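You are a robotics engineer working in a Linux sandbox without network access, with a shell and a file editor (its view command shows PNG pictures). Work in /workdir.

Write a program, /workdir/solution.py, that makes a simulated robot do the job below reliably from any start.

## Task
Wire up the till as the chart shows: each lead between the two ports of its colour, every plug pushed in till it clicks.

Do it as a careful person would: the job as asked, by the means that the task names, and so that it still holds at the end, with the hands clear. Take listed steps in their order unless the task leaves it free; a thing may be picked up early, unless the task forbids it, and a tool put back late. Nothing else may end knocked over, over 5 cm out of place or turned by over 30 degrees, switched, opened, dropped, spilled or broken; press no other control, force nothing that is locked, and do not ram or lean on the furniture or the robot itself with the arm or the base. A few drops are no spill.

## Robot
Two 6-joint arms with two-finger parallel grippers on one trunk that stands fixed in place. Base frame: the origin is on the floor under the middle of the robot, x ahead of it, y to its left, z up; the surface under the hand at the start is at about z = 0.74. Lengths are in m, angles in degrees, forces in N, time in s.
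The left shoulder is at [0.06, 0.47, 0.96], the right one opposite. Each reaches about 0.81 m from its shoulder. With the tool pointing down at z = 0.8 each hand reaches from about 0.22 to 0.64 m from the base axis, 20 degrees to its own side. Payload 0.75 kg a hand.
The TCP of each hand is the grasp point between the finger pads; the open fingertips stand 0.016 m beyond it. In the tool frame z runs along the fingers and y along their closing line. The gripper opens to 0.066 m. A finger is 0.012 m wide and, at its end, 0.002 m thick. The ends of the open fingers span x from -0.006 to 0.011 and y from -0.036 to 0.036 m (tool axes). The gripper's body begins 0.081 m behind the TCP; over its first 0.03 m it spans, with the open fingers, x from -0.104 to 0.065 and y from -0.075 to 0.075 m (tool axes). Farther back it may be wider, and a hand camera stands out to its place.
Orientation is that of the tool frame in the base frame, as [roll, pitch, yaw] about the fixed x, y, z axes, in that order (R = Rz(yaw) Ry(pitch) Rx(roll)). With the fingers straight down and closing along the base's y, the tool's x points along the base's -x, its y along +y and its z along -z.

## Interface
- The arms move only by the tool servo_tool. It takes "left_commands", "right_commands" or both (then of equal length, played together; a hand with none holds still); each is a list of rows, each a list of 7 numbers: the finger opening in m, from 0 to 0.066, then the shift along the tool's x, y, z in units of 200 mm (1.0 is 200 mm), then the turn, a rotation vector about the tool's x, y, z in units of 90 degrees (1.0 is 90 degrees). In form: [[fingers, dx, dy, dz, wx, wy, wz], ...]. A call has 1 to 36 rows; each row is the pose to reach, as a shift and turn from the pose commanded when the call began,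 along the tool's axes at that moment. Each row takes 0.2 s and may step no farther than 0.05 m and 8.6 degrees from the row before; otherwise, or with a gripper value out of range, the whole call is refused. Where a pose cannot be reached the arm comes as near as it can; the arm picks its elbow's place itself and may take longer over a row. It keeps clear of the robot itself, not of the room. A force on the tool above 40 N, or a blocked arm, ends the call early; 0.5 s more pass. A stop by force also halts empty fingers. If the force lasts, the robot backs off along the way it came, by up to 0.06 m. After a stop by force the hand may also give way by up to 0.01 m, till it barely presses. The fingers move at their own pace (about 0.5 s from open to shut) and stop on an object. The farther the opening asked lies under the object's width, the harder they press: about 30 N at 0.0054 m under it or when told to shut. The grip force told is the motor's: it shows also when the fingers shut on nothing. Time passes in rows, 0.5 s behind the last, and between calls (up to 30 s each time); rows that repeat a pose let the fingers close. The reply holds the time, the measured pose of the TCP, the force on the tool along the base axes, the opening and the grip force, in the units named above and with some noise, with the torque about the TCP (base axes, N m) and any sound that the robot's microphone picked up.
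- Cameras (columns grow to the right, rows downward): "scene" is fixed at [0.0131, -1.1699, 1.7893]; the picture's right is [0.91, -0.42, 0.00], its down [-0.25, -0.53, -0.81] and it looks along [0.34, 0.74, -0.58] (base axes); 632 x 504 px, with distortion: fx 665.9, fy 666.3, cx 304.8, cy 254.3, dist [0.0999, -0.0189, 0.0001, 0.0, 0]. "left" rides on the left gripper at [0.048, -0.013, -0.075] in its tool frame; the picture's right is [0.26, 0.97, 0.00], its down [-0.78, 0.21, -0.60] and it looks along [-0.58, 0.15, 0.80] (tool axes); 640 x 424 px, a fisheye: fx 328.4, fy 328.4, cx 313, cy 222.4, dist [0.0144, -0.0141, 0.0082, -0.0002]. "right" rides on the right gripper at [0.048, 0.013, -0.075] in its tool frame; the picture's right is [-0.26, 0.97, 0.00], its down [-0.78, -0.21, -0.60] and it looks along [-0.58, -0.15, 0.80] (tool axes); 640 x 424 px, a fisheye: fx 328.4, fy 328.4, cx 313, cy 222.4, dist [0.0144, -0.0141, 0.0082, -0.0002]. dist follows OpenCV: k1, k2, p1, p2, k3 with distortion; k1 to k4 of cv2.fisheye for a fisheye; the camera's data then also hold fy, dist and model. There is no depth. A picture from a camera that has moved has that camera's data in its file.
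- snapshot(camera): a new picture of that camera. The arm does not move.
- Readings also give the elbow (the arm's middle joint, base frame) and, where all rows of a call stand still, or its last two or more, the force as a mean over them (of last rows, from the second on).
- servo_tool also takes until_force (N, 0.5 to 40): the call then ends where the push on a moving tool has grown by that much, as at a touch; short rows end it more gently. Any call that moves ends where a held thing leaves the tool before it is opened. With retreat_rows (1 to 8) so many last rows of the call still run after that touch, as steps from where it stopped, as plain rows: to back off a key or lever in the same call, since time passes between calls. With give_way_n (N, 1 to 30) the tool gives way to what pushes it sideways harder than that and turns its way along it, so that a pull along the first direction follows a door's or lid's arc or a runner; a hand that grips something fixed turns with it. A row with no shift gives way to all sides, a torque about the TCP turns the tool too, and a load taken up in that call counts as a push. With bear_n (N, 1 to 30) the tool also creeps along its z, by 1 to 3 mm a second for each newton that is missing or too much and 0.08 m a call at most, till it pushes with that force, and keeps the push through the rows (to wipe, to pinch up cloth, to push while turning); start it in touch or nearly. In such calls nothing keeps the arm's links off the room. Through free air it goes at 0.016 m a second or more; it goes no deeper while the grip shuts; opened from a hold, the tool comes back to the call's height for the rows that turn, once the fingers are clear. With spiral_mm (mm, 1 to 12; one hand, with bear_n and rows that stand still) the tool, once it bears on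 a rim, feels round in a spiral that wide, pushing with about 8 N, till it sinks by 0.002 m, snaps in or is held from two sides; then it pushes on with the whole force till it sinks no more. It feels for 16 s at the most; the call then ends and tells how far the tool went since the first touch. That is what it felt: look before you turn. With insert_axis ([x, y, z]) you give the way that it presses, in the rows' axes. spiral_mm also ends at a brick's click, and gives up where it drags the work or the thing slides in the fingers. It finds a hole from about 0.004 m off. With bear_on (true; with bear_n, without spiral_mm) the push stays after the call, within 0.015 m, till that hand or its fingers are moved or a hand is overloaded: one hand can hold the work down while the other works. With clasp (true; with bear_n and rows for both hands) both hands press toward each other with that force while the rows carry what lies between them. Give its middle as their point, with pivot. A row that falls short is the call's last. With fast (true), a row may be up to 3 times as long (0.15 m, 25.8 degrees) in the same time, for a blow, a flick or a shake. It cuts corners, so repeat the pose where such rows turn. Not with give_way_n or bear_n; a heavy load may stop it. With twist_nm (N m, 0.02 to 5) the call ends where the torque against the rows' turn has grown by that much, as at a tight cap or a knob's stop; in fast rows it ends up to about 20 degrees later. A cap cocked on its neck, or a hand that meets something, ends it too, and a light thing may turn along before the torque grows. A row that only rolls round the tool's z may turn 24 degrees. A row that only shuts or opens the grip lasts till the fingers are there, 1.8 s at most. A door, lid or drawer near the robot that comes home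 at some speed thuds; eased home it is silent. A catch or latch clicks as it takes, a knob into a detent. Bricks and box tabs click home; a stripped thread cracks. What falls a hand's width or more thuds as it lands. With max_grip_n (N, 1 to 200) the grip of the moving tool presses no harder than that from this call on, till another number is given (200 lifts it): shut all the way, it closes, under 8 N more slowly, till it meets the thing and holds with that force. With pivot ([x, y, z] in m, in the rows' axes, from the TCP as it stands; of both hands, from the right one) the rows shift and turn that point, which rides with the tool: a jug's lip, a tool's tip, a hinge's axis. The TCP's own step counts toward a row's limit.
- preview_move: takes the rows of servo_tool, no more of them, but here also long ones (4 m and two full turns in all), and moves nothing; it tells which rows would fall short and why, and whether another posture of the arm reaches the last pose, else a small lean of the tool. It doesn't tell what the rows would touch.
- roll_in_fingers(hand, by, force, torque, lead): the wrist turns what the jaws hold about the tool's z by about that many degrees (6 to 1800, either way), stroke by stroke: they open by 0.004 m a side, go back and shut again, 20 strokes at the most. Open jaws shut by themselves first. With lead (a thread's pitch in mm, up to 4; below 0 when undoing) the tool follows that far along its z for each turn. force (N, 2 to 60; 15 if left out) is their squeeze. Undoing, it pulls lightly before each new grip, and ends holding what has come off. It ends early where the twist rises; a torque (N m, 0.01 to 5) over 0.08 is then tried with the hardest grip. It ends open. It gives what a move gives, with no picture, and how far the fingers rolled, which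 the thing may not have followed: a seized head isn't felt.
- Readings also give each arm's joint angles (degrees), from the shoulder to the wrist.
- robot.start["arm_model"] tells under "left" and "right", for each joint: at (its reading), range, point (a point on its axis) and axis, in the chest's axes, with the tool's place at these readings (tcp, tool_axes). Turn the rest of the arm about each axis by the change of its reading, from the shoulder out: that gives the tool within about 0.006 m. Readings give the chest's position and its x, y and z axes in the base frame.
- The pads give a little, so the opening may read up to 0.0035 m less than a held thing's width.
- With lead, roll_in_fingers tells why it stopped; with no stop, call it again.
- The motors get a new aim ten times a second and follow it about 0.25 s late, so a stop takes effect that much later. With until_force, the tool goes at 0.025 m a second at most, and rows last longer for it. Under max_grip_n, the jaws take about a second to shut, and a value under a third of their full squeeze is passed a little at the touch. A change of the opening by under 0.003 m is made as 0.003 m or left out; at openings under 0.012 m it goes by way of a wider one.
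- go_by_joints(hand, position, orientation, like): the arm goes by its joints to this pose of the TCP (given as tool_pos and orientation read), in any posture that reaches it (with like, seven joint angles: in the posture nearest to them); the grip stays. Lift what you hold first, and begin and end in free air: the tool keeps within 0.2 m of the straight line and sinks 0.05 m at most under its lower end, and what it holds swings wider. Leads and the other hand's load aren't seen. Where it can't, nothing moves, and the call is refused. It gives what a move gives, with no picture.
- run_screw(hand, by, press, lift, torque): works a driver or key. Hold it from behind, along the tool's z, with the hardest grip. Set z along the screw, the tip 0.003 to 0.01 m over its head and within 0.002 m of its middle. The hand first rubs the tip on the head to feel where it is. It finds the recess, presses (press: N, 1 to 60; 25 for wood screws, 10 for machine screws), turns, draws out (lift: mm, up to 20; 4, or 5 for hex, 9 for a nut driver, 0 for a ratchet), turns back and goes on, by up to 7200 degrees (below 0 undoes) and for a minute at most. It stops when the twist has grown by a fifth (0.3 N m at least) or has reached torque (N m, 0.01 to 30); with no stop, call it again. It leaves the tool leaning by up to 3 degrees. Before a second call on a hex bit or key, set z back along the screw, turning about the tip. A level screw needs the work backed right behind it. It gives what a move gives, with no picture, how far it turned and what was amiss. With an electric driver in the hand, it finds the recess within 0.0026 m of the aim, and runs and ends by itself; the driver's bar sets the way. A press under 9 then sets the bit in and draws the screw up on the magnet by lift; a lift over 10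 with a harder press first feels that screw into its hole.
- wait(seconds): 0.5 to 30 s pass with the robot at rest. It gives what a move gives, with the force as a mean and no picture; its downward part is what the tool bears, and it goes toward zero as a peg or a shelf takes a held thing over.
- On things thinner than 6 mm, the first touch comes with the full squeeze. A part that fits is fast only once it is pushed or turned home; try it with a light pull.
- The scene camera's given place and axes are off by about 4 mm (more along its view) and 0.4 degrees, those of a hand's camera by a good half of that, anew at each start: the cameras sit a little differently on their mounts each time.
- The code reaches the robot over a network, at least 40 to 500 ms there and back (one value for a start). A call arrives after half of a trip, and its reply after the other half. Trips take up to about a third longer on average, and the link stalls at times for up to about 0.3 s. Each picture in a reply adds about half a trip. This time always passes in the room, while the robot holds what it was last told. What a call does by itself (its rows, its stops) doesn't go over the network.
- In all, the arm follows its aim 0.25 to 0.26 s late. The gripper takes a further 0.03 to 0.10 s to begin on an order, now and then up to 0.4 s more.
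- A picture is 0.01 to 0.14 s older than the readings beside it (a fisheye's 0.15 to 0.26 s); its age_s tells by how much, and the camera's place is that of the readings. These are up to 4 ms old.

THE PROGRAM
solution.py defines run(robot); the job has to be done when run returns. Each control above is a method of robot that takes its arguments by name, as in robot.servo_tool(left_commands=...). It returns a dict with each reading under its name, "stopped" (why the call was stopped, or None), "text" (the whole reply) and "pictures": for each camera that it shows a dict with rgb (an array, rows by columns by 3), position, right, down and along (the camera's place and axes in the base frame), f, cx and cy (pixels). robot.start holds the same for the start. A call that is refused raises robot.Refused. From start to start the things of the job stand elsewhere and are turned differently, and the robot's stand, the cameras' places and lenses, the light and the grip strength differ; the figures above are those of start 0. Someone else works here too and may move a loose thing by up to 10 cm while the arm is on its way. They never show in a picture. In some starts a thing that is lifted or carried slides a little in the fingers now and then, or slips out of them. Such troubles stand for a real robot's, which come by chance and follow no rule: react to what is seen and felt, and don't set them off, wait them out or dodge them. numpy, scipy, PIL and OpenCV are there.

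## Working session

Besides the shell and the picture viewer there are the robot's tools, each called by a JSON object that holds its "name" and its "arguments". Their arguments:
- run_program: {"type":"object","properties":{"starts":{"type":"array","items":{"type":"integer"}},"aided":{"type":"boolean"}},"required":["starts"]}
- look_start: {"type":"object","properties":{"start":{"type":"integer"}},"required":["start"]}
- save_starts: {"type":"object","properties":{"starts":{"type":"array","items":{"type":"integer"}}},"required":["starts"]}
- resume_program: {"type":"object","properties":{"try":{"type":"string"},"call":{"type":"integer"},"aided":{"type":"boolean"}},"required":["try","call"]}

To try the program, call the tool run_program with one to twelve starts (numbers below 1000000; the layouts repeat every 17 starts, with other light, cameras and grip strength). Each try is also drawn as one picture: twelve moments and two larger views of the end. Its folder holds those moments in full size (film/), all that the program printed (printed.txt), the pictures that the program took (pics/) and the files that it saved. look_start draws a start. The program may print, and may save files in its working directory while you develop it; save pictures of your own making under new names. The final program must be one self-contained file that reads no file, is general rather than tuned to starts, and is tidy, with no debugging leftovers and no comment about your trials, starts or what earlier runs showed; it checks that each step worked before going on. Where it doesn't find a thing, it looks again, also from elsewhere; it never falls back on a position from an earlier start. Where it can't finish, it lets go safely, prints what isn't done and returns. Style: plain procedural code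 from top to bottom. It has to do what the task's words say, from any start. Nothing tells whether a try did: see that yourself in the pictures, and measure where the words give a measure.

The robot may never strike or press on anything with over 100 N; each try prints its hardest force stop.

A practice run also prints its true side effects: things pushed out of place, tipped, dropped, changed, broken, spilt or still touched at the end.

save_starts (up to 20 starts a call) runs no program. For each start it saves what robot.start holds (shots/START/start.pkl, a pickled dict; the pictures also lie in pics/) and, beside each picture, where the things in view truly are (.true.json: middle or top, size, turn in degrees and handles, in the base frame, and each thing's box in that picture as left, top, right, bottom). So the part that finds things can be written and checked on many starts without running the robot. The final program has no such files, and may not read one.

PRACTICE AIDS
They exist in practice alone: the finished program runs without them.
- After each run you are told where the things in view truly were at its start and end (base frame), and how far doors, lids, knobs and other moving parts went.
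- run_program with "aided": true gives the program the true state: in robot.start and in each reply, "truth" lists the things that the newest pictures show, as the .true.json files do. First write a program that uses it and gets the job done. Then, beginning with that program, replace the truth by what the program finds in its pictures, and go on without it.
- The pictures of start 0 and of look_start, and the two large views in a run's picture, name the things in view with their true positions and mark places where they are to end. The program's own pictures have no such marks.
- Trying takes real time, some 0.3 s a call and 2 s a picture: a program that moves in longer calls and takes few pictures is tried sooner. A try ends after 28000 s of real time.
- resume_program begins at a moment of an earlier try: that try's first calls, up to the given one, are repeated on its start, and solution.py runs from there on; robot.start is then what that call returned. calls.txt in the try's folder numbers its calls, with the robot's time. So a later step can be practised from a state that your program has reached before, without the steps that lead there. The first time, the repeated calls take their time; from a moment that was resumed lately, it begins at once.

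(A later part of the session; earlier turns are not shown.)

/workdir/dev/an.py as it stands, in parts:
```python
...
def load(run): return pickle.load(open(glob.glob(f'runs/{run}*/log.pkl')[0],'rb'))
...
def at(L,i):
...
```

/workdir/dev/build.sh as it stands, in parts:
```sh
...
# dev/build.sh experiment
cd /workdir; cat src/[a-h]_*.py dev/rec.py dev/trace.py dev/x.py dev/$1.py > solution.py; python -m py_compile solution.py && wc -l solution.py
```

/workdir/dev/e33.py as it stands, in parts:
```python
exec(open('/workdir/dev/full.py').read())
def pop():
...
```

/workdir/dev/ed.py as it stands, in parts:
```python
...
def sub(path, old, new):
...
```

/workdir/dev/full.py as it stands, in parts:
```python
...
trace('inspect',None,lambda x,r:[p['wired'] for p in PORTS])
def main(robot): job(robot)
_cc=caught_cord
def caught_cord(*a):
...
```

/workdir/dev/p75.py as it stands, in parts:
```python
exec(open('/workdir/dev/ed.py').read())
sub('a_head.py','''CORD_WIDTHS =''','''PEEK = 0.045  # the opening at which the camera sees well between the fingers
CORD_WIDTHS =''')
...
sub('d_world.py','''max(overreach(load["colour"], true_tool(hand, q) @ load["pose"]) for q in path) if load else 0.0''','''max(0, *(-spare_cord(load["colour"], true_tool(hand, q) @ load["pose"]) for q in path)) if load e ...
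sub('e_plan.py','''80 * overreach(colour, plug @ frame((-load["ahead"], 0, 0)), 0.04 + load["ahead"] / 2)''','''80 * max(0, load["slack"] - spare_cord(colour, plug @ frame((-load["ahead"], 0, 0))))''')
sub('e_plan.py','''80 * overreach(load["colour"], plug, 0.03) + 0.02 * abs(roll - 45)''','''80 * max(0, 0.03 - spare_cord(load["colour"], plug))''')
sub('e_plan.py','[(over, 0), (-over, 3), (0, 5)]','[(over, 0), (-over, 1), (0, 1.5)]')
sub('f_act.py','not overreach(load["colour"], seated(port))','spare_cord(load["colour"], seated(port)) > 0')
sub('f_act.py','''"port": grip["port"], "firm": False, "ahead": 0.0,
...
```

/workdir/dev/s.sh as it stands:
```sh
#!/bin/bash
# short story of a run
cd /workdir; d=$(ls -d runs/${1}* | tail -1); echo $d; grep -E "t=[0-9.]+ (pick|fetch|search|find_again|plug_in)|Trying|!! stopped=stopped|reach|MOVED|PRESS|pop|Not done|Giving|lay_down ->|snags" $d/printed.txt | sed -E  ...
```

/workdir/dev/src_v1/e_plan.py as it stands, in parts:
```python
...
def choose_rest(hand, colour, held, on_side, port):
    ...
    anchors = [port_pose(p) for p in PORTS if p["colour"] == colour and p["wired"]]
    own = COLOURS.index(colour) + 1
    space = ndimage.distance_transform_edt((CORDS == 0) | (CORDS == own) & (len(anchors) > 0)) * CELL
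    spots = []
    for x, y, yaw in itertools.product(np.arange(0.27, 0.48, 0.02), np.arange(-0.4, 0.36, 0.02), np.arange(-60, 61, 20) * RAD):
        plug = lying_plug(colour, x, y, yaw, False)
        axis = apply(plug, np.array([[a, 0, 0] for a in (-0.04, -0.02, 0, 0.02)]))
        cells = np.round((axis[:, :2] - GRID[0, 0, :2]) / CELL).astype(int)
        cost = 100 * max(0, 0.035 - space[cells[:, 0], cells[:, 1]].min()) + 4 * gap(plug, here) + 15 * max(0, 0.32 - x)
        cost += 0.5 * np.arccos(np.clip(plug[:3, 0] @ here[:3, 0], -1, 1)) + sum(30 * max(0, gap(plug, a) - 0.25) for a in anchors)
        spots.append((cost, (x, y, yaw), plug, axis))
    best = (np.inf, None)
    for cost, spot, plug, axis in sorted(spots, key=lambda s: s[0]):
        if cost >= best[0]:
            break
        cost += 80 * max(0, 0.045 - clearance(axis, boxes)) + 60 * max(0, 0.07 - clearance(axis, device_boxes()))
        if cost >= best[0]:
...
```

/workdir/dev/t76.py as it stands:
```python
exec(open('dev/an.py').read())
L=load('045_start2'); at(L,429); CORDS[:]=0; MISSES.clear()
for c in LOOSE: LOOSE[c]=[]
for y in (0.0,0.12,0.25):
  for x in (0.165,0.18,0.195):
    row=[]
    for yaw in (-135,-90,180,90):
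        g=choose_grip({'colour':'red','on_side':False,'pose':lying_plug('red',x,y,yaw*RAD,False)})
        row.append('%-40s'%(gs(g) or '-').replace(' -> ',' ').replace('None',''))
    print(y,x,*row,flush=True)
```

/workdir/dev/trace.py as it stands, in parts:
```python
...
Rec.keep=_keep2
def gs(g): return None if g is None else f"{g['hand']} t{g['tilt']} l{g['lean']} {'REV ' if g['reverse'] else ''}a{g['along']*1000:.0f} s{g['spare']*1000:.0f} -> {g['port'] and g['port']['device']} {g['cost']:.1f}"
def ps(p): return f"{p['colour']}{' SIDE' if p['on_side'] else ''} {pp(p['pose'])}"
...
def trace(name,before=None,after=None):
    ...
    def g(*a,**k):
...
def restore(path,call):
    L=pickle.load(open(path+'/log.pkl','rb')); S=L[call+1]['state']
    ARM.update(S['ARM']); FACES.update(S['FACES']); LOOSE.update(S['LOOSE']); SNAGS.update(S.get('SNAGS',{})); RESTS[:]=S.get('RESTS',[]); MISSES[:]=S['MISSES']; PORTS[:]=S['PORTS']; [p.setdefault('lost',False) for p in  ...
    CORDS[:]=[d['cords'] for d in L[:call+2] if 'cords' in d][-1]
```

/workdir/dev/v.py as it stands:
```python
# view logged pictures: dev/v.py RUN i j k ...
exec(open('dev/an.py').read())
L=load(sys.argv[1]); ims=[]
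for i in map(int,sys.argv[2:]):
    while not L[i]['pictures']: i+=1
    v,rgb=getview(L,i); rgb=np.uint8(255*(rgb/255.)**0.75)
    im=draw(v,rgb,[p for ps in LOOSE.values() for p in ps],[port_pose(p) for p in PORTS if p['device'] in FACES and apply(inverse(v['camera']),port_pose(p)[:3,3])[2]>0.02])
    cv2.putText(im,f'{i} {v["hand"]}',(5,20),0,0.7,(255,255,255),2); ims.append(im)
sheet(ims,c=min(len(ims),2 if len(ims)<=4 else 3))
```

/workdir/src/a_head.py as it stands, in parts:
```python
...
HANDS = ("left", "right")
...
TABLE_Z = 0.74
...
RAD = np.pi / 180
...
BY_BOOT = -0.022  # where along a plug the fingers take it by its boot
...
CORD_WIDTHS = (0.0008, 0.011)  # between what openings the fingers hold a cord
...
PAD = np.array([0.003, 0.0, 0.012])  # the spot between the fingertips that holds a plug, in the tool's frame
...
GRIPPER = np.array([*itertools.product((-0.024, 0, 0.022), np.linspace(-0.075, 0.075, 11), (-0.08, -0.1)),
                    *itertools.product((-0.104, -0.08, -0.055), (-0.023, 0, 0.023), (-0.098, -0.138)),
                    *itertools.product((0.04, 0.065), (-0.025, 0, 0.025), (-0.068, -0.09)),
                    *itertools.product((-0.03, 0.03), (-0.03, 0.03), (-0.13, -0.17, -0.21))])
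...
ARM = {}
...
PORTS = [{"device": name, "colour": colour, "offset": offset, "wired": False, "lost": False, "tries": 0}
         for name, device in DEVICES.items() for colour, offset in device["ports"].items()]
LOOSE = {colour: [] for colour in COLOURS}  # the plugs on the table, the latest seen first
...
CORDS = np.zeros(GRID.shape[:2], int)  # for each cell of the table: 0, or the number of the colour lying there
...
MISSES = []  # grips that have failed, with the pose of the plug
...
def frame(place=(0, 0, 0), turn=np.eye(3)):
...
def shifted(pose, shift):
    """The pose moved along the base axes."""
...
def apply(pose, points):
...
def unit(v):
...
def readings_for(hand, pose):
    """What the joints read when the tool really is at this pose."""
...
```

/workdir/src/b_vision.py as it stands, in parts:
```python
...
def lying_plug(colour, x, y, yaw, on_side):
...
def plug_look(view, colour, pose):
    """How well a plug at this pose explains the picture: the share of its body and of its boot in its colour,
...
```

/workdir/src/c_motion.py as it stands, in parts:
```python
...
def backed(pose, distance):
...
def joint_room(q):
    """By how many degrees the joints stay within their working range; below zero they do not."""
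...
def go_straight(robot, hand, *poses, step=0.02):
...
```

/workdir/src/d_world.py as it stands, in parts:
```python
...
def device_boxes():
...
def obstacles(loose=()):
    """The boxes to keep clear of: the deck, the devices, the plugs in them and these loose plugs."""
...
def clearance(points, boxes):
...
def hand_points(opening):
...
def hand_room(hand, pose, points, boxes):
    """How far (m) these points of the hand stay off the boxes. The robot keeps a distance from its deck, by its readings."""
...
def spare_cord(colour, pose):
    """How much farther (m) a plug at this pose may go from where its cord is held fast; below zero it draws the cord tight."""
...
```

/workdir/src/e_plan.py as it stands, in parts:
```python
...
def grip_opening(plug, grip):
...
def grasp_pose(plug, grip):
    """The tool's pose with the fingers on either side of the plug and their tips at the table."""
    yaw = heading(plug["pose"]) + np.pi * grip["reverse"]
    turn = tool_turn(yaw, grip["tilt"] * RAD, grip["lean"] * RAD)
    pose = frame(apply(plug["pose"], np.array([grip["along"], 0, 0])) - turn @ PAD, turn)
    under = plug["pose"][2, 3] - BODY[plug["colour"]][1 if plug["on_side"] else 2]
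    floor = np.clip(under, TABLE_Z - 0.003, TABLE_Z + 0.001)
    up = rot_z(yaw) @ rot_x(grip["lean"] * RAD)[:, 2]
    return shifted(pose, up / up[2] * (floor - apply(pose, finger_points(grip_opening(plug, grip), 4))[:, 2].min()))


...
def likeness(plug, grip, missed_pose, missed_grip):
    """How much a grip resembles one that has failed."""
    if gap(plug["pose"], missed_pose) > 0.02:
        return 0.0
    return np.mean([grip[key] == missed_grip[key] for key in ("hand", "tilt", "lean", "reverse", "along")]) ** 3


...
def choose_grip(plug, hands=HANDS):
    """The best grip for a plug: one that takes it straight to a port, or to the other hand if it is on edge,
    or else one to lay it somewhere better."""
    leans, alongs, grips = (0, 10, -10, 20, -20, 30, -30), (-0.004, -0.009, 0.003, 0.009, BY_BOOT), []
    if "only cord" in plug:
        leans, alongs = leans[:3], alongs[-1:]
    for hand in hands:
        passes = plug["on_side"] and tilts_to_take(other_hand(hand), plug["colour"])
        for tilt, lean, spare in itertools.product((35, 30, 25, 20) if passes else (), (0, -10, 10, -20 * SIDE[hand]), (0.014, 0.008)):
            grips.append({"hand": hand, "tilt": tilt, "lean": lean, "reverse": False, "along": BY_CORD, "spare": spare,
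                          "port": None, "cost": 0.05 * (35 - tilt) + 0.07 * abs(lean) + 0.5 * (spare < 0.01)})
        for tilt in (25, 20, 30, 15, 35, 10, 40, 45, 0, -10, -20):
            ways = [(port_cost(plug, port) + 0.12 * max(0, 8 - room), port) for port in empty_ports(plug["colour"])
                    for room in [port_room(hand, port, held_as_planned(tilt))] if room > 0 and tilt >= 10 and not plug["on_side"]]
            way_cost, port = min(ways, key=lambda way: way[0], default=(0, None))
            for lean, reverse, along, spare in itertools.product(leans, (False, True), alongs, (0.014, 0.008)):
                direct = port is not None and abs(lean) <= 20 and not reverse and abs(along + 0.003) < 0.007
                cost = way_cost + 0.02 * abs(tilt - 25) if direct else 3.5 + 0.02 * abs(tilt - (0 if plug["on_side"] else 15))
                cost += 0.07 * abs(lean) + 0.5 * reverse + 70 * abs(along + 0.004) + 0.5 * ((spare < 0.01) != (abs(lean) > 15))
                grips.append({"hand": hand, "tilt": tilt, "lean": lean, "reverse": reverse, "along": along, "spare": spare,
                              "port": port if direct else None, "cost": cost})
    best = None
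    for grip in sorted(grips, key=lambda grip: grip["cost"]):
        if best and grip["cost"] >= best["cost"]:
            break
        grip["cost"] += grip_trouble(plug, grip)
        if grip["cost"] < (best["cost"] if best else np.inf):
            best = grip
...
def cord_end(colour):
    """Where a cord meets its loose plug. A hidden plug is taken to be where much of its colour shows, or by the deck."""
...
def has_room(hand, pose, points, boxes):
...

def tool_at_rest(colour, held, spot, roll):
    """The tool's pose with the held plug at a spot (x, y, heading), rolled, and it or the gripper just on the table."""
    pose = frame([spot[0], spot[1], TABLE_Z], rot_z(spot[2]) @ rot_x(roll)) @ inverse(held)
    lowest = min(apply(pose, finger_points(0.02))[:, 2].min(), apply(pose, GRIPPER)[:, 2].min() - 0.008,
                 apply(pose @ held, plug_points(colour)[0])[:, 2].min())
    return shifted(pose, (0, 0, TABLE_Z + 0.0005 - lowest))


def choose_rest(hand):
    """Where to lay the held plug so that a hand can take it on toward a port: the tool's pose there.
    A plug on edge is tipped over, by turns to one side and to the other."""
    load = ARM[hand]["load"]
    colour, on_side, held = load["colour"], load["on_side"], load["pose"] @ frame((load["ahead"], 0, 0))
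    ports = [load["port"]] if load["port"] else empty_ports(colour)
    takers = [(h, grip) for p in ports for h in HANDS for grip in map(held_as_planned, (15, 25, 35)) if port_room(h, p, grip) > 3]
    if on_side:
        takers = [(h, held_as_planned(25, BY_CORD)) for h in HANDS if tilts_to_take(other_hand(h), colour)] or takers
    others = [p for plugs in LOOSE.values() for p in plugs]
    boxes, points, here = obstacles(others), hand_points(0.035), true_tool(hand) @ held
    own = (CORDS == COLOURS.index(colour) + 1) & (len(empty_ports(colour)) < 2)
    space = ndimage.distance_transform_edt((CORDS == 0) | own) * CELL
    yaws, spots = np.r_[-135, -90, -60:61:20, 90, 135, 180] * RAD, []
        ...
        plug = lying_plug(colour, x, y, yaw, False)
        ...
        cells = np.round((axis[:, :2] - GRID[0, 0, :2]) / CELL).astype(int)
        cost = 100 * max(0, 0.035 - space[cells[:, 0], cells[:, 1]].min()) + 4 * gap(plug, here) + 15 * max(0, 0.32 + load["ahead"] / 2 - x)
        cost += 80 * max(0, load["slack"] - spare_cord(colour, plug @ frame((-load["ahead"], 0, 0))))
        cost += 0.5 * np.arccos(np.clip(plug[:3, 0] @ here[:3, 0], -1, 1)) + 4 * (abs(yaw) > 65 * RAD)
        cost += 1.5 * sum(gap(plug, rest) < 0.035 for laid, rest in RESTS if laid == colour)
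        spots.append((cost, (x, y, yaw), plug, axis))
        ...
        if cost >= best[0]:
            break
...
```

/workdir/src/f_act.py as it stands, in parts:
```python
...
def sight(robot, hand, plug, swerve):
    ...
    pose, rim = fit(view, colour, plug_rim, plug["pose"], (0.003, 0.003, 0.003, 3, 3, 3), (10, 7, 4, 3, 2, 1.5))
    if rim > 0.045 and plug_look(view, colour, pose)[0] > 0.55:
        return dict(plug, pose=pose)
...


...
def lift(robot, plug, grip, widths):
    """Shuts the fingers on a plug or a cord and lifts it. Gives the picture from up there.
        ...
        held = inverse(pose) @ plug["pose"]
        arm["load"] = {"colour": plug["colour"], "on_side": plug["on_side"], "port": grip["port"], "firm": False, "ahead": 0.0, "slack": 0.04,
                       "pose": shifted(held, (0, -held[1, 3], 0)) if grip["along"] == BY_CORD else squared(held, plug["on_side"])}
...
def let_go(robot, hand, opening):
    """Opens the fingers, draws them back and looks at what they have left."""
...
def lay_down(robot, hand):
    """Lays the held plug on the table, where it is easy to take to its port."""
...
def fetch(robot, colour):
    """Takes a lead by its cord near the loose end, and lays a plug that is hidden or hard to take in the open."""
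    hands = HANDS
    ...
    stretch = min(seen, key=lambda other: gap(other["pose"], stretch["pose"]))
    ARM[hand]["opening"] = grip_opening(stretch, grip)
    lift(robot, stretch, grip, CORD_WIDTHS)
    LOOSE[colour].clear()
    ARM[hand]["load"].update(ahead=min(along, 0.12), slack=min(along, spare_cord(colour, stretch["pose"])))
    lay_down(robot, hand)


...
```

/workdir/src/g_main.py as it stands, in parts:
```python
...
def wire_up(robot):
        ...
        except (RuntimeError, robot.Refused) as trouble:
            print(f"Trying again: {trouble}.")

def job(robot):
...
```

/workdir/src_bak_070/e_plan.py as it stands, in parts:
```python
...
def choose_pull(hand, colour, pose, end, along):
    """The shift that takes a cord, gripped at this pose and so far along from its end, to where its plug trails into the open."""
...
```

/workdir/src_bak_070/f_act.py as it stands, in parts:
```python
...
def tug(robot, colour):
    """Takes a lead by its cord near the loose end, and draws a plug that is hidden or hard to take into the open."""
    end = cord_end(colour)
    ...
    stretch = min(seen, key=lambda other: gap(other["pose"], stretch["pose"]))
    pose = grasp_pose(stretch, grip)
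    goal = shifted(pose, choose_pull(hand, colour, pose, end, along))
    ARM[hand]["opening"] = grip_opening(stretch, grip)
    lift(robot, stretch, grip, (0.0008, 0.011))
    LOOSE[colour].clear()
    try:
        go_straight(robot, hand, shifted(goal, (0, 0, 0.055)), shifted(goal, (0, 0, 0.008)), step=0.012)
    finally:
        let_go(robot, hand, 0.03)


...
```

```bash
cd /workdir && cat > dev/p76.py <<'E'
exec(open('/workdir/dev/ed.py').read())
sub('a_head.py','''PEEK =''','''# How the fingers may stand to a plug: turned by so many degrees, and opened so much wider than it is.
STANCES = [*itertools.product((0, 180), (0.014, 0.008)), *itertools.product((40, -40, 140, -140), (0.024,))]
PEEK =''')
sub('e_plan.py','np.pi * grip["reverse"]','grip["turn"] * RAD')
sub('e_plan.py','("hand", "tilt", "lean", "reverse", "along")','("hand", "tilt", "lean", "turn", "along")')
sub('e_plan.py','"reverse": False','"turn": 0')
sub('e_plan.py','for lean, reverse, along, spare in itertools.product(leans, (False, True), alongs, (0.014, 0.008)):','for lean, along, (turn, spare) in itertools.product(leans, alongs, STANCES):')
sub('e_plan.py','and not reverse and','and turn == 0 and')
sub('e_plan.py','''0.07 * abs(lean) + 0.5 * reverse + 70 * abs(along + 0.004) + 0.5 * ((spare < 0.01) != (abs(lean) > 15))
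''','''0.07 * abs(lean) + 70 * abs(along + 0.004) + 0.5 * ((spare < 0.01) != (abs(lean) > 15))
                cost += 0.5 * (abs(turn) > 90) + 3 * (turn % 180 != 0)
''')
sub('e_plan.py','"reverse": reverse','"turn": turn')
sub('e_plan.py','load["pose"] @ frame((load["ahead"], 0, 0))','load["pose"]')
sub('e_plan.py','0.32 + load["ahead"] / 2 - x','0.32 - x')
sub('e_plan.py','''        cost += 80 * max(0, load["slack"] - spare_cord(colour, plug @ frame((-load["ahead"], 0, 0))))
        cost += 0.5 * np.arccos(np.clip(plug[:3, 0] @ here[:3, 0], -1, 1)) + 4 * (abs(yaw) > 65 * RAD)
        cost += 1.5 * sum(''','''        cost += 0.5 * np.arccos(np.clip(plug[:3, 0] @ here[:3, 0], -1, 1)) + 80 * max(0, 0.04 - spare_cord(colour, plug))
        cost += 4 * (abs(yaw) > 65 * RAD) + 1.5 * sum(''')
sub('e_plan.py','''def tool_at_rest(''','''def choose_pull(hand, stretch, pose, along):
    """The shift that takes a stretch of cord, gripped at this pose and so far along from the lead's end,
    to where its plug trails into the open."""
    colour, end, held = stretch["colour"], cord_end(stretch["colour"]), apply(pose, PAD)
    boxes, points, best = obstacles(), hand_points(0.02), (np.inf, np.zeros(3))
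    trail, slack = min(along, np.linalg.norm(held - end) + 0.03), min(along - 0.12, spare_cord(colour, stretch["pose"]))
    for shift in np.array([*itertools.product(np.arange(-0.16, 0.17, 0.02), np.arange(-0.16, 0.17, 0.02), [0])]):
        drawn = max(0, np.linalg.norm(held + shift - end) - trail)
        plug = end + drawn * unit(held + shift - end)
        cost = max(0, 0.08 - drawn) + max(0, 0.29 - plug[0]) + max(0, 0.09 - clearance(plug[None], device_boxes()))
        cost += 0.05 * np.linalg.norm(shift) + 3 * max(0, slack - spare_cord(colour, shifted(stretch["pose"], shift)))
        visits = [shifted(pose, shift), shifted(pose, shift + [0, 0, 0.055]), shifted(pose, shift / 2 + [0, 0, 0.055])]
        if cost < best[0] and all(has_room(hand, visit, points, boxes) for visit in visits):
            best = (cost, shift)
    return best[1]


def tool_at_rest(''')
sub('f_act.py',' "ahead": 0.0, "slack": 0.04,','')
sub('f_act.py','''    ARM[hand]["opening"] = grip_opening(stretch, grip)
    lift(robot, stretch, grip, CORD_WIDTHS)
    LOOSE[colour].clear()
    ARM[hand]["load"].update(ahead=min(along, 0.12), slack=min(along, spare_cord(colour, stretch["pose"])))
    lay_down(robot, hand)
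''','''    pose = grasp_pose(stretch, grip)
    goal = shifted(pose, choose_pull(hand, stretch, pose, along))
    ARM[hand]["opening"] = grip_opening(stretch, grip)
    lift(robot, stretch, grip, CORD_WIDTHS)
    LOOSE[colour].clear()
    try:
        go_straight(robot, hand, shifted(goal, (0, 0, 0.055)), shifted(goal, (0, 0, 0.008)), step=0.012)
    finally:
        let_go(robot, hand, 0.03)
''')
sub('f_act.py','and lays a plug that is hidden or hard to take in the open','and draws a plug that is hidden or hard to take into the open')
sub('f_act.py','''    if rim > 0.045 and plug_look(view, colour, pose)[0] > 0.55:''','''    filled = plug_look(view, colour, pose)[0]
    if filled > 0.55 and rim + 0.04 * filled > 0.067:''')
for f in ('dev/an.py','dev/trace.py'):
    s=open(f).read().replace("""{'REV ' if g['reverse'] else ''}""","""{'T%d '%g['turn'] if g.get('turn') else ''}""")
    s=s.replace("MISSES[:]=S['MISSES'];","MISSES[:]=S['MISSES']; [g.setdefault('turn',180*g.get('reverse',0)) for _,g in MISSES];")
    open(f,'w').write(s)
E
python dev/p76.py; grep -n '"reverse"\|ahead"\|slack"' src/*.py; echo "trace('choose_pull',None,lambda x,h,s,p,a:f'{x} from {pp(p)}')" >> dev/full.py; sed -i 's/for yaw in (-135,-90,180,90)/for yaw in (-90,-70,90)/; s/(0.165,0.18,0.195)/(0.165,0.175,0.185)/' dev/t76.py; python dev/t76.py
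```

```text
0.0 0.165 -                                        -                                        -                                       
0.0 0.175 -                                        -                                        -                                       
0.0 0.185 left t15 l-30 a-22 s8  7.9               right t25 l30 T180 a-4 s8  7.3           left t15 l-30 T180 a-22 s8  8.4         
0.12 0.165 -                                        -                                        -                                       
0.12 0.175 -                                        -                                        -                                       
0.12 0.185 left t10 l-30 a-22 s8  7.9               left t35 l30 T180 a3 s8  7.7             left t-10 l30 a-22 s8  8.4              
0.25 0.165 -                                        -                                        -                                       
0.25 0.175 -                                        -                                        -                                       
0.25 0.185 left t10 l-30 a-22 s8  8.0               left t35 l30 T180 a3 s8  7.8             left t10 l-30 T180 a-22 s8  8.5         
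```

```bash
cd /workdir && cat > dev/t77.py <<'E'
exec(open('dev/an.py').read())
L=load('045_start2'); at(L,429); CORDS[:]=0; MISSES.clear()
for c in LOOSE: LOOSE[c]=[]
boxes=obstacles()
for y in (0.0,0.12,0.25):
  p={'colour':'red','on_side':False,'pose':lying_plug('red',0.175,y,-90*RAD,False)}; R=[]
  for hand,tilt,lean,turn,along in itertools.product(HANDS,(20,35,45,55),(0,-10,10,-20,20,-30,30),(-30,-45,-60,-90,-120,-135,-150),(BY_BOOT,-0.004)):
    spare={30:0.014,45:0.02,60:0.026,90:0.03}[min(abs(turn),180-abs(turn))]
    g=dict(hand=hand,tilt=tilt,lean=lean,turn=turn,along=along,spare=spare); T=grasp_pose(p,g)
    r=min(joint_room(readings_for(hand,backed(T,b))) for b in (0,0.07))
    if r<0: continue
    pts=np.vstack([hand_points(grip_opening(p,g))-[0,0,b] for b in (0,0.015,0.035,0.07)])
    R.append((round(1000*hand_room(hand,T,pts,boxes),1),round(1000*(apply(T,GRIPPER)[:,2].min()-TABLE_Z)),round(r),hand,tilt,lean,turn,along))
  print(y,*[r for r in sorted(R,reverse=True) if r[1]>8][:7],sep='\n  ')
E
python dev/t77.py
```

```text
0.0
  (np.float64(8.1), 19, 7, 'right', 45, 0, -90, -0.004)
  (np.float64(8.0), 19, 11, 'left', 45, 0, -90, -0.022)
  (np.float64(7.9), 19, 9, 'left', 45, 0, -90, -0.004)
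  (np.float64(7.7), 19, 3, 'right', 45, 0, -90, -0.022)
  (np.float64(7.3), 18, 5, 'left', 45, -10, -90, -0.022)
  (np.float64(5.9), 19, 12, 'right', 45, -10, -90, -0.004)
  (np.float64(5.8), 18, 9, 'right', 45, -10, -90, -0.022)
0.12
  (np.float64(8.2), 19, 12, 'left', 45, 0, -90, -0.022)
  (np.float64(8.1), 19, 14, 'left', 45, 0, -90, -0.004)
  (np.float64(7.9), 18, 23, 'left', 45, -10, -90, -0.022)
  (np.float64(7.5), 19, 21, 'left', 45, -10, -90, -0.004)
  (np.float64(5.2), 19, 2, 'left', 45, 10, -90, -0.004)
  (np.float64(4.0), 17, 19, 'left', 45, -20, -90, -0.022)
  (np.float64(4.0), 17, 17, 'left', 45, -20, -90, -0.004)
0.25
  (np.float64(7.6), 19, 13, 'left', 45, -10, -90, -0.004)
  (np.float64(7.6), 18, 11, 'left', 45, -10, -90, -0.022)
  (np.float64(3.7), 17, 22, 'left', 45, -20, -90, -0.022)
  (np.float64(3.5), 17, 24, 'left', 45, -20, -90, -0.004)
  (np.float64(2.3), 15, 13, 'left', 45, 30, -90, -0.022)
  (np.float64(1.9), 15, 27, 'left', 45, -30, -90, -0.022)
  (np.float64(1.5), 16, 12, 'left', 45, 30, -90, -0.004)
```

```bash
cd /workdir && cat > dev/p77.py <<'E'
exec(open('/workdir/dev/ed.py').read())
sub('a_head.py','''# How the fingers may stand to a plug: turned by so many degrees, and opened so much wider than it is.
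STANCES = [*itertools.product((0, 180), (0.014, 0.008)), *itertools.product((40, -40, 140, -140), (0.024,))]
''','')
sub('e_plan.py','grip["turn"] * RAD','np.pi * grip["reverse"]')
sub('e_plan.py','("hand", "tilt", "lean", "turn", "along")','("hand", "tilt", "lean", "reverse", "along")')
sub('e_plan.py','"turn": 0','"reverse": False')
sub('e_plan.py','for lean, along, (turn, spare) in itertools.product(leans, alongs, STANCES):','for lean, reverse, along, spare in itertools.product(leans, (False, True), alongs, (0.014, 0.008)):')
sub('e_plan.py','and turn == 0 and','and not reverse and')
sub('e_plan.py','''0.07 * abs(lean) + 70 * abs(along + 0.004) + 0.5 * ((spare < 0.01) != (abs(lean) > 15))
                cost += 0.5 * (abs(turn) > 90) + 3 * (turn % 180 != 0)
''','''0.07 * abs(lean) + 0.5 * reverse + 70 * abs(along + 0.004) + 0.5 * ((spare < 0.01) != (abs(lean) > 15))
''')
sub('e_plan.py','"turn": turn','"reverse": reverse')
for f in ('dev/an.py','dev/trace.py'):
    s=open(f).read().replace("""{'T%d '%g['turn'] if g.get('turn') else ''}""","""{'REV ' if g['reverse'] else ''}""")
    s=s.replace(" [g.setdefault('turn',180*g.get('reverse',0)) for _,g in MISSES];","")
    open(f,'w').write(s)
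E
python dev/p77.py
cat >> dev/full.py <<'E'
def main(robot):
    try: job(robot)
    finally: print('\n'.join(['.'*100]*14))
E
python - <<'E'
s=open('/workdir/dev/full.py').read()
s=s[:s.index("def main(robot):\n    try: job")]
open('/workdir/dev/full.py','w').write(s)
E
# quiet mode: the trace goes to a file, only a summary is printed
cat > dev/quiet.py <<'E'
exec(open('/workdir/dev/full.py').read())
E
cat dev/full.py > dev/q.py; cat >> dev/q.py <<'E'
import contextlib
def main(robot):
    with open('trace.txt','w') as f, contextlib.redirect_stdout(f):
        try: job(robot)
        except Exception: traceback.print_exc(file=f)
    t=open('trace.txt').read()
    print([int(p['wired']) for p in PORTS],'retries',t.count('Trying again'),'presses',t.count('PRESS'),'Traceback' in t)
E
sed -i 's#\$d/printed.txt#$(ls $d/trace.txt $d/printed.txt 2>/dev/null | tail -1)#' dev/s.sh; cat dev/s.sh | tail -1 | cut -c1-260; ls runs/072_start2; dev/build.sh q
```

```text
cd /workdir; d=$(ls -d runs/${1}* | tail -1); echo $d; grep -E "t=[0-9.]+ (pick|fetch|search|find_again|plug_in)|Trying|!! stopped=stopped|reach|MOVED|PRESS|pop|Not done|Giving|lay_down ->|snags" $(ls $d/trace.txt $d/printed.txt 2>/dev/null | tail -1) | sed -E
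calls.txt
film
film.png
log.pkl
pics
printed.txt
solution.py
1891 solution.py
```

{"name": "run_program", "arguments": {"starts": [19,32,33,30,27], "aided": true}}

```text
start 19: the program ran to its end; ended at 1218 s after 531 calls; force stops 0; side effects: none; picture: runs/073_start19/film.png
truly, at the start (base frame, m): yellow lead middle [0.303, 0.096, 0.743]; yellow plug middle [0.338, -0.047, 0.746], turned -157.0 degrees; yellow plug middle [0.382, -0.028, 0.746], turned -157.0 degrees; red lead middle [0.325, 0.211, 0.744]; red plug middle [0.223, 0.107, 0.747], turned 145.0 degrees; red plug middle [0.263, 0.079, 0.748], turned 142.0 degrees; blue lead middle [0.324, -0.272, 0.745]; blue plug middle [0.211, -0.171, 0.747], turned 42.0 degrees; blue plug middle [0.248, -0.16, 0.749], turned 156.0 degrees; green lead middle [0.28, -0.256, 0.743]; green plug middle [0.346, -0.127, 0.746], turned -37.0 degrees; green plug middle [0.393, -0.163, 0.746], turned -39.0 degrees; till computer middle [0.54, -0.14, 0.868], turned -90.0 degrees; receipt printer middle [0.512, 0.083, 0.807], turned -95.0 degrees; cash drawer middle [0.544, 0.341, 0.785], turned -79.0 degrees; counter scale middle [0.503, -0.384, 0.788], turned -92.0 degrees
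truly, at the end (base frame, m): yellow lead middle [0.352, 0.099, 0.772]; yellow plug middle [0.421, 0.132, 0.785], turned -87.0 degrees; yellow plug middle [0.407, 0.227, 0.785], turned -78.0 degrees; red lead middle [0.329, 0.002, 0.762]; red plug middle [0.419, 0.083, 0.784], turned -90.0 degrees; red plug middle [0.423, -0.139, 0.785], turned -93.0 degrees; blue lead middle [0.294, 0.018, 0.756]; blue plug middle [0.419, 0.034, 0.784], turned -94.0 degrees; blue plug middle [0.423, -0.069, 0.785], turned 87.0 degrees; green lead middle [0.269, -0.253, 0.759]; green plug middle [0.424, -0.211, 0.784], turned -88.0 degrees; green plug middle [0.389, -0.325, 0.784], turned -93.0 degrees; counter scale middle [0.503, -0.384, 0.788], turned -92.0 degrees; cash drawer middle [0.544, 0.341, 0.785], turned -79.0 degrees
[1, 1, 1, 1, 1, 1, 1, 1] retries 2 presses 11 False

start 32: the program ran to its end; ended at 835 s after 372 calls; force stops 0; side effects: none; picture: runs/073_start32/film.png
truly, at the start (base frame, m): yellow lead middle [0.449, 0.211, 0.743]; yellow plug middle [0.455, 0.065, 0.746], turned -168.0 degrees; yellow plug middle [0.502, 0.074, 0.746], turned -168.0 degrees; red lead middle [0.276, 0.165, 0.743]; red plug middle [0.269, 0.021, 0.746], turned -173.0 degrees; red plug middle [0.317, 0.026, 0.746], turned -173.0 degrees; blue lead middle [0.271, -0.295, 0.743]; blue plug middle [0.27, -0.151, 0.746], turned -9.0 degrees; blue plug middle [0.317, -0.158, 0.746], turned -9.0 degrees; green lead middle [0.397, -0.228, 0.743]; green plug middle [0.448, -0.093, 0.746], turned -30.0 degrees; green plug middle [0.49, -0.117, 0.746], turned -30.0 degrees; receipt printer middle [0.63, 0.04, 0.807], turned -90.0 degrees; cash drawer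 middle [0.682, 0.265, 0.785], turned -89.0 degrees; till computer middle [0.683, -0.187, 0.868], turned -87.0 degrees
truly, at the end (base frame, m): yellow lead middle [0.384, 0.134, 0.76]; yellow plug middle [0.526, 0.091, 0.785], turned -91.0 degrees; yellow plug middle [0.526, 0.178, 0.785], turned -89.0 degrees; red lead middle [0.419, -0.091, 0.759]; red plug middle [0.567, -0.194, 0.784], turned -88.0 degrees; red plug middle [0.525, 0.04, 0.785], turned -89.0 degrees; blue lead middle [0.407, -0.09, 0.759]; blue plug middle [0.523, -0.009, 0.784], turned -91.0 degrees; blue plug middle [0.562, -0.125, 0.784], turned -86.0 degrees; green lead middle [0.423, -0.318, 0.759]; green plug middle [0.571, -0.264, 0.784], turned -85.0 degrees; green plug middle [0.553, -0.381, 0.784], turned -92.0 degrees; counter scale middle [0.67, -0.435, 0.788], turned -89.0 degrees
[1, 1, 1, 1, 1, 1, 1, 1] retries 2 presses 9 False

start 33: the program ran to its end; ended at 1566 s after 694 calls; force stops 0; side effects: none; picture: runs/073_start33/film.png
truly, at the start (base frame, m): yellow lead middle [0.497, 0.332, 0.743]; yellow plug middle [0.452, 0.193, 0.746], turned 171.0 degrees; yellow plug middle [0.499, 0.185, 0.746], turned 171.0 degrees; red lead middle [0.375, 0.198, 0.743]; red plug middle [0.309, 0.068, 0.746], turned 163.0 degrees; red plug middle [0.355, 0.054, 0.746], turned 163.0 degrees; blue lead middle [0.286, -0.167, 0.743]; blue plug middle [0.32, -0.027, 0.746], turned -23.0 degrees; blue plug middle [0.364, -0.046, 0.746], turned -23.0 degrees; green lead middle [0.457, -0.207, 0.743]; green plug middle [0.425, -0.065, 0.746], turned 3.0 degrees; green plug middle [0.473, -0.063, 0.746], turned 3.0 degrees; cash drawer middle [0.653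, 0.378, 0.785], turned -86.0 degrees; receipt printer middle [0.632, 0.141, 0.807], turned -87.0 degrees; till computer middle [0.61, -0.089, 0.868], turned -92.0 degrees; counter scale middle [0.618, -0.345, 0.788], turned -91.0 degrees
truly, at the end (base frame, m): yellow lead middle [0.488, 0.303, 0.755]; yellow plug middle [0.519, 0.246, 0.785], turned -78.0 degrees; yellow plug middle [0.528, 0.178, 0.785], turned -85.0 degrees; red lead middle [0.381, 0.033, 0.761]; red plug middle [0.494, -0.085, 0.784], turned -93.0 degrees; red plug middle [0.531, 0.128, 0.785], turned -85.0 degrees; blue lead middle [0.377, 0.036, 0.758]; blue plug middle [0.533, 0.078, 0.784], turned -84.0 degrees; blue plug middle [0.496, -0.016, 0.784], turned -91.0 degrees; green lead middle [0.37, -0.233, 0.759]; green plug middle [0.503, -0.287, 0.785], turned -94.0 degrees; green plug middle [0.491, -0.157, 0.784], turned -87.0 degrees; counter scale middle [0.618, -0.345, 0.788], turned -91.0 degrees; cash drawer middle [0.649, 0.367, 0.785], turned -75.0 degrees
[1, 1, 1, 1, 1, 1, 1, 1] retries 6 presses 9 False

start 30: the program ran to its end; ended at 1047 s after 440 calls; force stops 0; side effects: none; picture: runs/073_start30/film.png
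truly, at the start (base frame, m): yellow lead middle [0.381, 0.166, 0.745]; yellow plug middle [0.427, 0.032, 0.747], turned -150.0 degrees; yellow plug middle [0.478, 0.049, 0.746], turned -146.0 degrees; red lead middle [0.385, 0.062, 0.743]; red plug middle [0.328, -0.08, 0.746], turned 164.0 degrees; red plug middle [0.384, -0.076, 0.746], turned 167.0 degrees; blue lead middle [0.397, -0.316, 0.743]; blue plug middle [0.312, -0.2, 0.746], turned 20.0 degrees; blue plug middle [0.356, -0.177, 0.746], turned 26.0 degrees; green lead middle [0.358, -0.351, 0.744]; green plug middle [0.428, -0.22, 0.747], turned -27.0 degrees; green plug middle [0.456, -0.253, 0.747], turned -41.0 degrees; receipt printer middle [0.635, 0.039, 0.807], turned -89.0 degrees; cash drawer middle [0.661, 0.269, 0.785], turned -93.0 degrees
truly, at the end (base frame, m): yellow lead middle [0.414, 0.065, 0.764]; yellow plug middle [0.531, 0.089, 0.785], turned -90.0 degrees; yellow plug middle [0.501, 0.191, 0.785], turned -91.0 degrees; red lead middle [0.424, -0.035, 0.762]; red plug middle [0.529, 0.038, 0.784], turned -87.0 degrees; red plug middle [0.516, -0.184, 0.785], turned -92.0 degrees; blue lead middle [0.405, -0.123, 0.76]; blue plug middle [0.53, -0.012, 0.785], turned -88.0 degrees; blue plug middle [0.513, -0.117, 0.785], turned -84.0 degrees; green lead middle [0.385, -0.273, 0.759]; green plug middle [0.516, -0.254, 0.784], turned -92.0 degrees; green plug middle [0.509, -0.385, 0.784], turned -105.0 degrees; counter scale middle [0.609, -0.466, 0.788], turned -104.0 degrees
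[1, 1, 1, 1, 1, 1, 1, 1] retries 2 presses 11 False

start 27: the program ran to its end; ended at 2179 s after 900 calls; force stops 1, the hardest at 42 N; side effects: till green lead b is still touched; picture: runs/073_start27/film.png
truly, at the start (base frame, m): yellow lead middle [0.491, 0.022, 0.743]; yellow plug middle [0.399, -0.093, 0.746], turned 151.0 degrees; yellow plug middle [0.441, -0.116, 0.746], turned 151.0 degrees; red lead middle [0.383, 0.089, 0.743]; red plug middle [0.287, -0.019, 0.746], turned 148.0 degrees; red plug middle [0.327, -0.044, 0.746], turned 148.0 degrees; blue lead middle [0.24, -0.425, 0.743]; blue plug middle [0.275, -0.283, 0.746], turned -28.0 degrees; blue plug middle [0.32, -0.305, 0.746], turned -23.0 degrees; green lead middle [0.239, -0.331, 0.756]; green plug middle [0.276, -0.189, 0.75], turned -31.0 degrees; green plug middle [0.34, -0.23, 0.75], turned -40.0 degrees; receipt printer middle [0.606, -0.07, 0.807], turned -93.0 degrees; till computer middle [0.59, -0.29, 0.868], turned -90.0 degrees; cash drawer middle [0.62, 0.208, 0.785], turned -77.0 degrees
truly, at the end (base frame, m): yellow lead middle [0.481, 0.059, 0.754]; yellow plug middle [0.488, 0.088, 0.786], turned -75.0 degrees; yellow plug middle [0.508, -0.018, 0.785], turned -91.0 degrees; red lead middle [0.435, -0.162, 0.765]; red plug middle [0.474, -0.29, 0.786], turned -91.0 degrees; red plug middle [0.503, -0.066, 0.785], turned 86.0 degrees; blue lead middle [0.378, -0.224, 0.756]; blue plug middle [0.501, -0.117, 0.785], turned -92.0 degrees; blue plug middle [0.474, -0.221, 0.785], turned -87.0 degrees; green plug middle [0.183, 0.085, 0.754], turned 156.0 degrees; receipt printer middle [0.609, -0.072, 0.807], turned -93.0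 degrees; till computer middle [0.59, -0.29, 0.868], turned -90.0 degrees
[1, 1, 1, 1, 1, 1, 0, 0] retries 20 presses 6 True
```

```bash
cd /workdir; grep -E "pick|fetch|search|Trying|choose_|lay_down ->|in_air|stopped=stopped|reach" runs/073_start27/trace.txt | sed -E 's/ +/ /g; s/t=[0-9.]+ //; s/Trying again: /  X /; s/\[ /[/g' | awk '/green/||f{f=1;print}' | cut -c1-170 | head -120
```

```text
[64] lay_down -> ['yellow [400.9 -84. 744.7] [-1.7 1.9 -118.8]', 'red [286.6 -13.3 745. ] [-0.8 3. -122.6]', 'red [326.6 -38.5 744.1] [-2.1 1.9 -121.4]', 'blue [328.4 -30
[64] pick yellow [400.9 -84. 744.7] [-1.7 1.9 -118.8] left t25 l10 a-4 s14 -> cash drawer 1.4
[75] pick -> left [-0.8 -0.5 15.5] tilt 23.8 side False firm True w 0.0159
[108] pick yellow [380.6 -37.3 747.6] [-1.8 5.2 -114.1] left t40 l0 a-4 s14 -> printer 0.5
  X the yellow plug is not where it was.
[111] search yellow
[113] pick blue [328.4 -301.9 742.2] [-6.9 -5. 69.9] right t25 l0 a-4 s14 -> till 0.0
[124] pick -> right [0. -0.5 14.6] tilt 24.1 side False firm True w 0.0159
[151] pick red [287.3 -12.1 747.2] [1.5 1.3 -122.3] right t10 l10 a-4 s14 -> till 1.9
[163] pick -> right [-1.6 -0.2 11.5] tilt 9.2 side False firm True w 0.0118
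[191] pick red [327.4 -39. 745.5] [1.1 1.7 -119.6] right t15 l-20 a-4 s8 -> printer 2.6
  X the red plug is not where it was.
[193] pick yellow [377.4 17.3 747.9] [0.5 0.3 -97.5] right t30 l20 REV a9 s8 -> None 6.6
[208] pick -> right [4.7 -0.8 13.2] tilt -9.2 side False firm False w 0.0159
[208] choose_rest -> [390. -40. 747.] [0. 0. -60.]
[215] lay_down -> ['yellow [384.6 -29.1 745.8] [6.6 -5.6 -71.6]', 'red [306.7 67.1 744.4] [0.8 2.3 157. ]', 'blue [280.7 -277.3 744.8] [-0.6 1.2 64.6]', 'green SIDE [344.
[215] pick red [306.7 67.1 744.4] [0.8 2.3 157. ] right t20 l-10 a-4 s14 -> printer 0.8
  X the red plug is not where it was.
[218] pick red [327. 76.3 744.4] [-0.4 1.8 126.1] right t25 l0 a-4 s14 -> printer 0.4
[229] pick -> right [-0.7 -0.2 14.3] tilt 26.3 side False firm True w 0.0118
[254] pick yellow [384.6 -29.1 745.8] [6.6 -5.6 -71.6] left t45 l-10 a3 s8 -> printer 2.3
[266] pick -> left [-5.5 -0.5 17.4] tilt 31.0 side False firm True w 0.0159
[295] pick green SIDE [344.3 -221.2 749. ] [86.3 -1.1 -126.3] right t0 l0 REV a-4 s14 -> None 4.0
[306] pick -> right [-2.6 -0.3 7.1] tilt -0.5 side True firm True w 0.0118
[306] choose_rest -> [350. 100. 755.1] [138. 0. 20.]
[313] lay_down -> ['blue [280.7 -277.3 744.8] [-0.6 1.2 64.6]', 'green SIDE [278.8 -184.2 748.3] [88.6 1.2 72.1]']
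[313] pick green SIDE [278.8 -184.2 748.3] [88.6 1.2 72.1] right t0 l0 a-4 s14 -> None 3.5
  X the green plug is not where it was.
[315] pick blue [279.9 -163.1 742.1] [-14.8 -1.9 113.3] right t25 l0 a-4 s14 -> printer 0.0
 [322] !! stopped=stopped in row 1 (right hand): the force on the tool passed its limit at 42 N (the readings are from after the stop); the commanded pose is now the meas
  X the right arm was held up.
[325] pick green SIDE [178.6 85.2 752.9] [87.2 8. -52.1] right t45 l20 REV a9 s8 -> None 7.8
  X the green plug is not where it was.
[327] pick blue [278.3 -162.4 743.8] [-0.6 -2.2 113.8] right t20 l0 a-9 s14 -> printer 1.0
[337] pick -> right [-5.7 -0.6 16.5] tilt 18.4 side False firm True w 0.0159
[361] pick green SIDE [175.9 92.1 751.2] [86.7 3.6 -51.8] right t45 l30 REV a9 s8 -> None 10.6
  X the green plug is not where it was.
[368] search green
[411] fetch green
  X the green lead cannot be taken.
[411] search green
[455] fetch green
  X the green lead cannot be taken.
[455] search green
[497] fetch green
  X the green lead cannot be taken.
[497] search green
[539] fetch green
  X the green lead cannot be taken.
[539] search green
[581] fetch green
  X the green lead cannot be taken.
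[581] search green
[623] fetch green
  X the green lead cannot be taken.
[623] search green
[665] fetch green
  X the green lead cannot be taken.
[665] search green
[707] fetch green
  X the green lead cannot be taken.
[707] search green
[751] fetch green
  X the green lead cannot be taken.
[751] search green
[793] fetch green
  X the green lead cannot be taken.
[793] search green
[835] fetch green
  X the green lead cannot be taken.
[835] search green
[844] pick green SIDE [181.7 83.8 749.5] [82. 10.8 101.2] right t25 l30 a-22 s8 -> None 8.0
  X the green plug is not where it was.
[846] search green
[887] fetch green
  X the green lead cannot be taken.
[887] search green
 search(robot, first)
 File "solution.py", line 1250, in search
```

```bash
cd /workdir && python dev/v.py 073_start27 297 306 313 315 327 366; ls runs/073_start27/film | head -20
```

```text
00_0s.png
01_59s.png
02_112s.png
03_239s.png
04_340s.png
05_529s.png
06_736s.png
07_1076s.png
08_1271s.png
09_1574s.png
10_1841s.png
11_2179s.png
```

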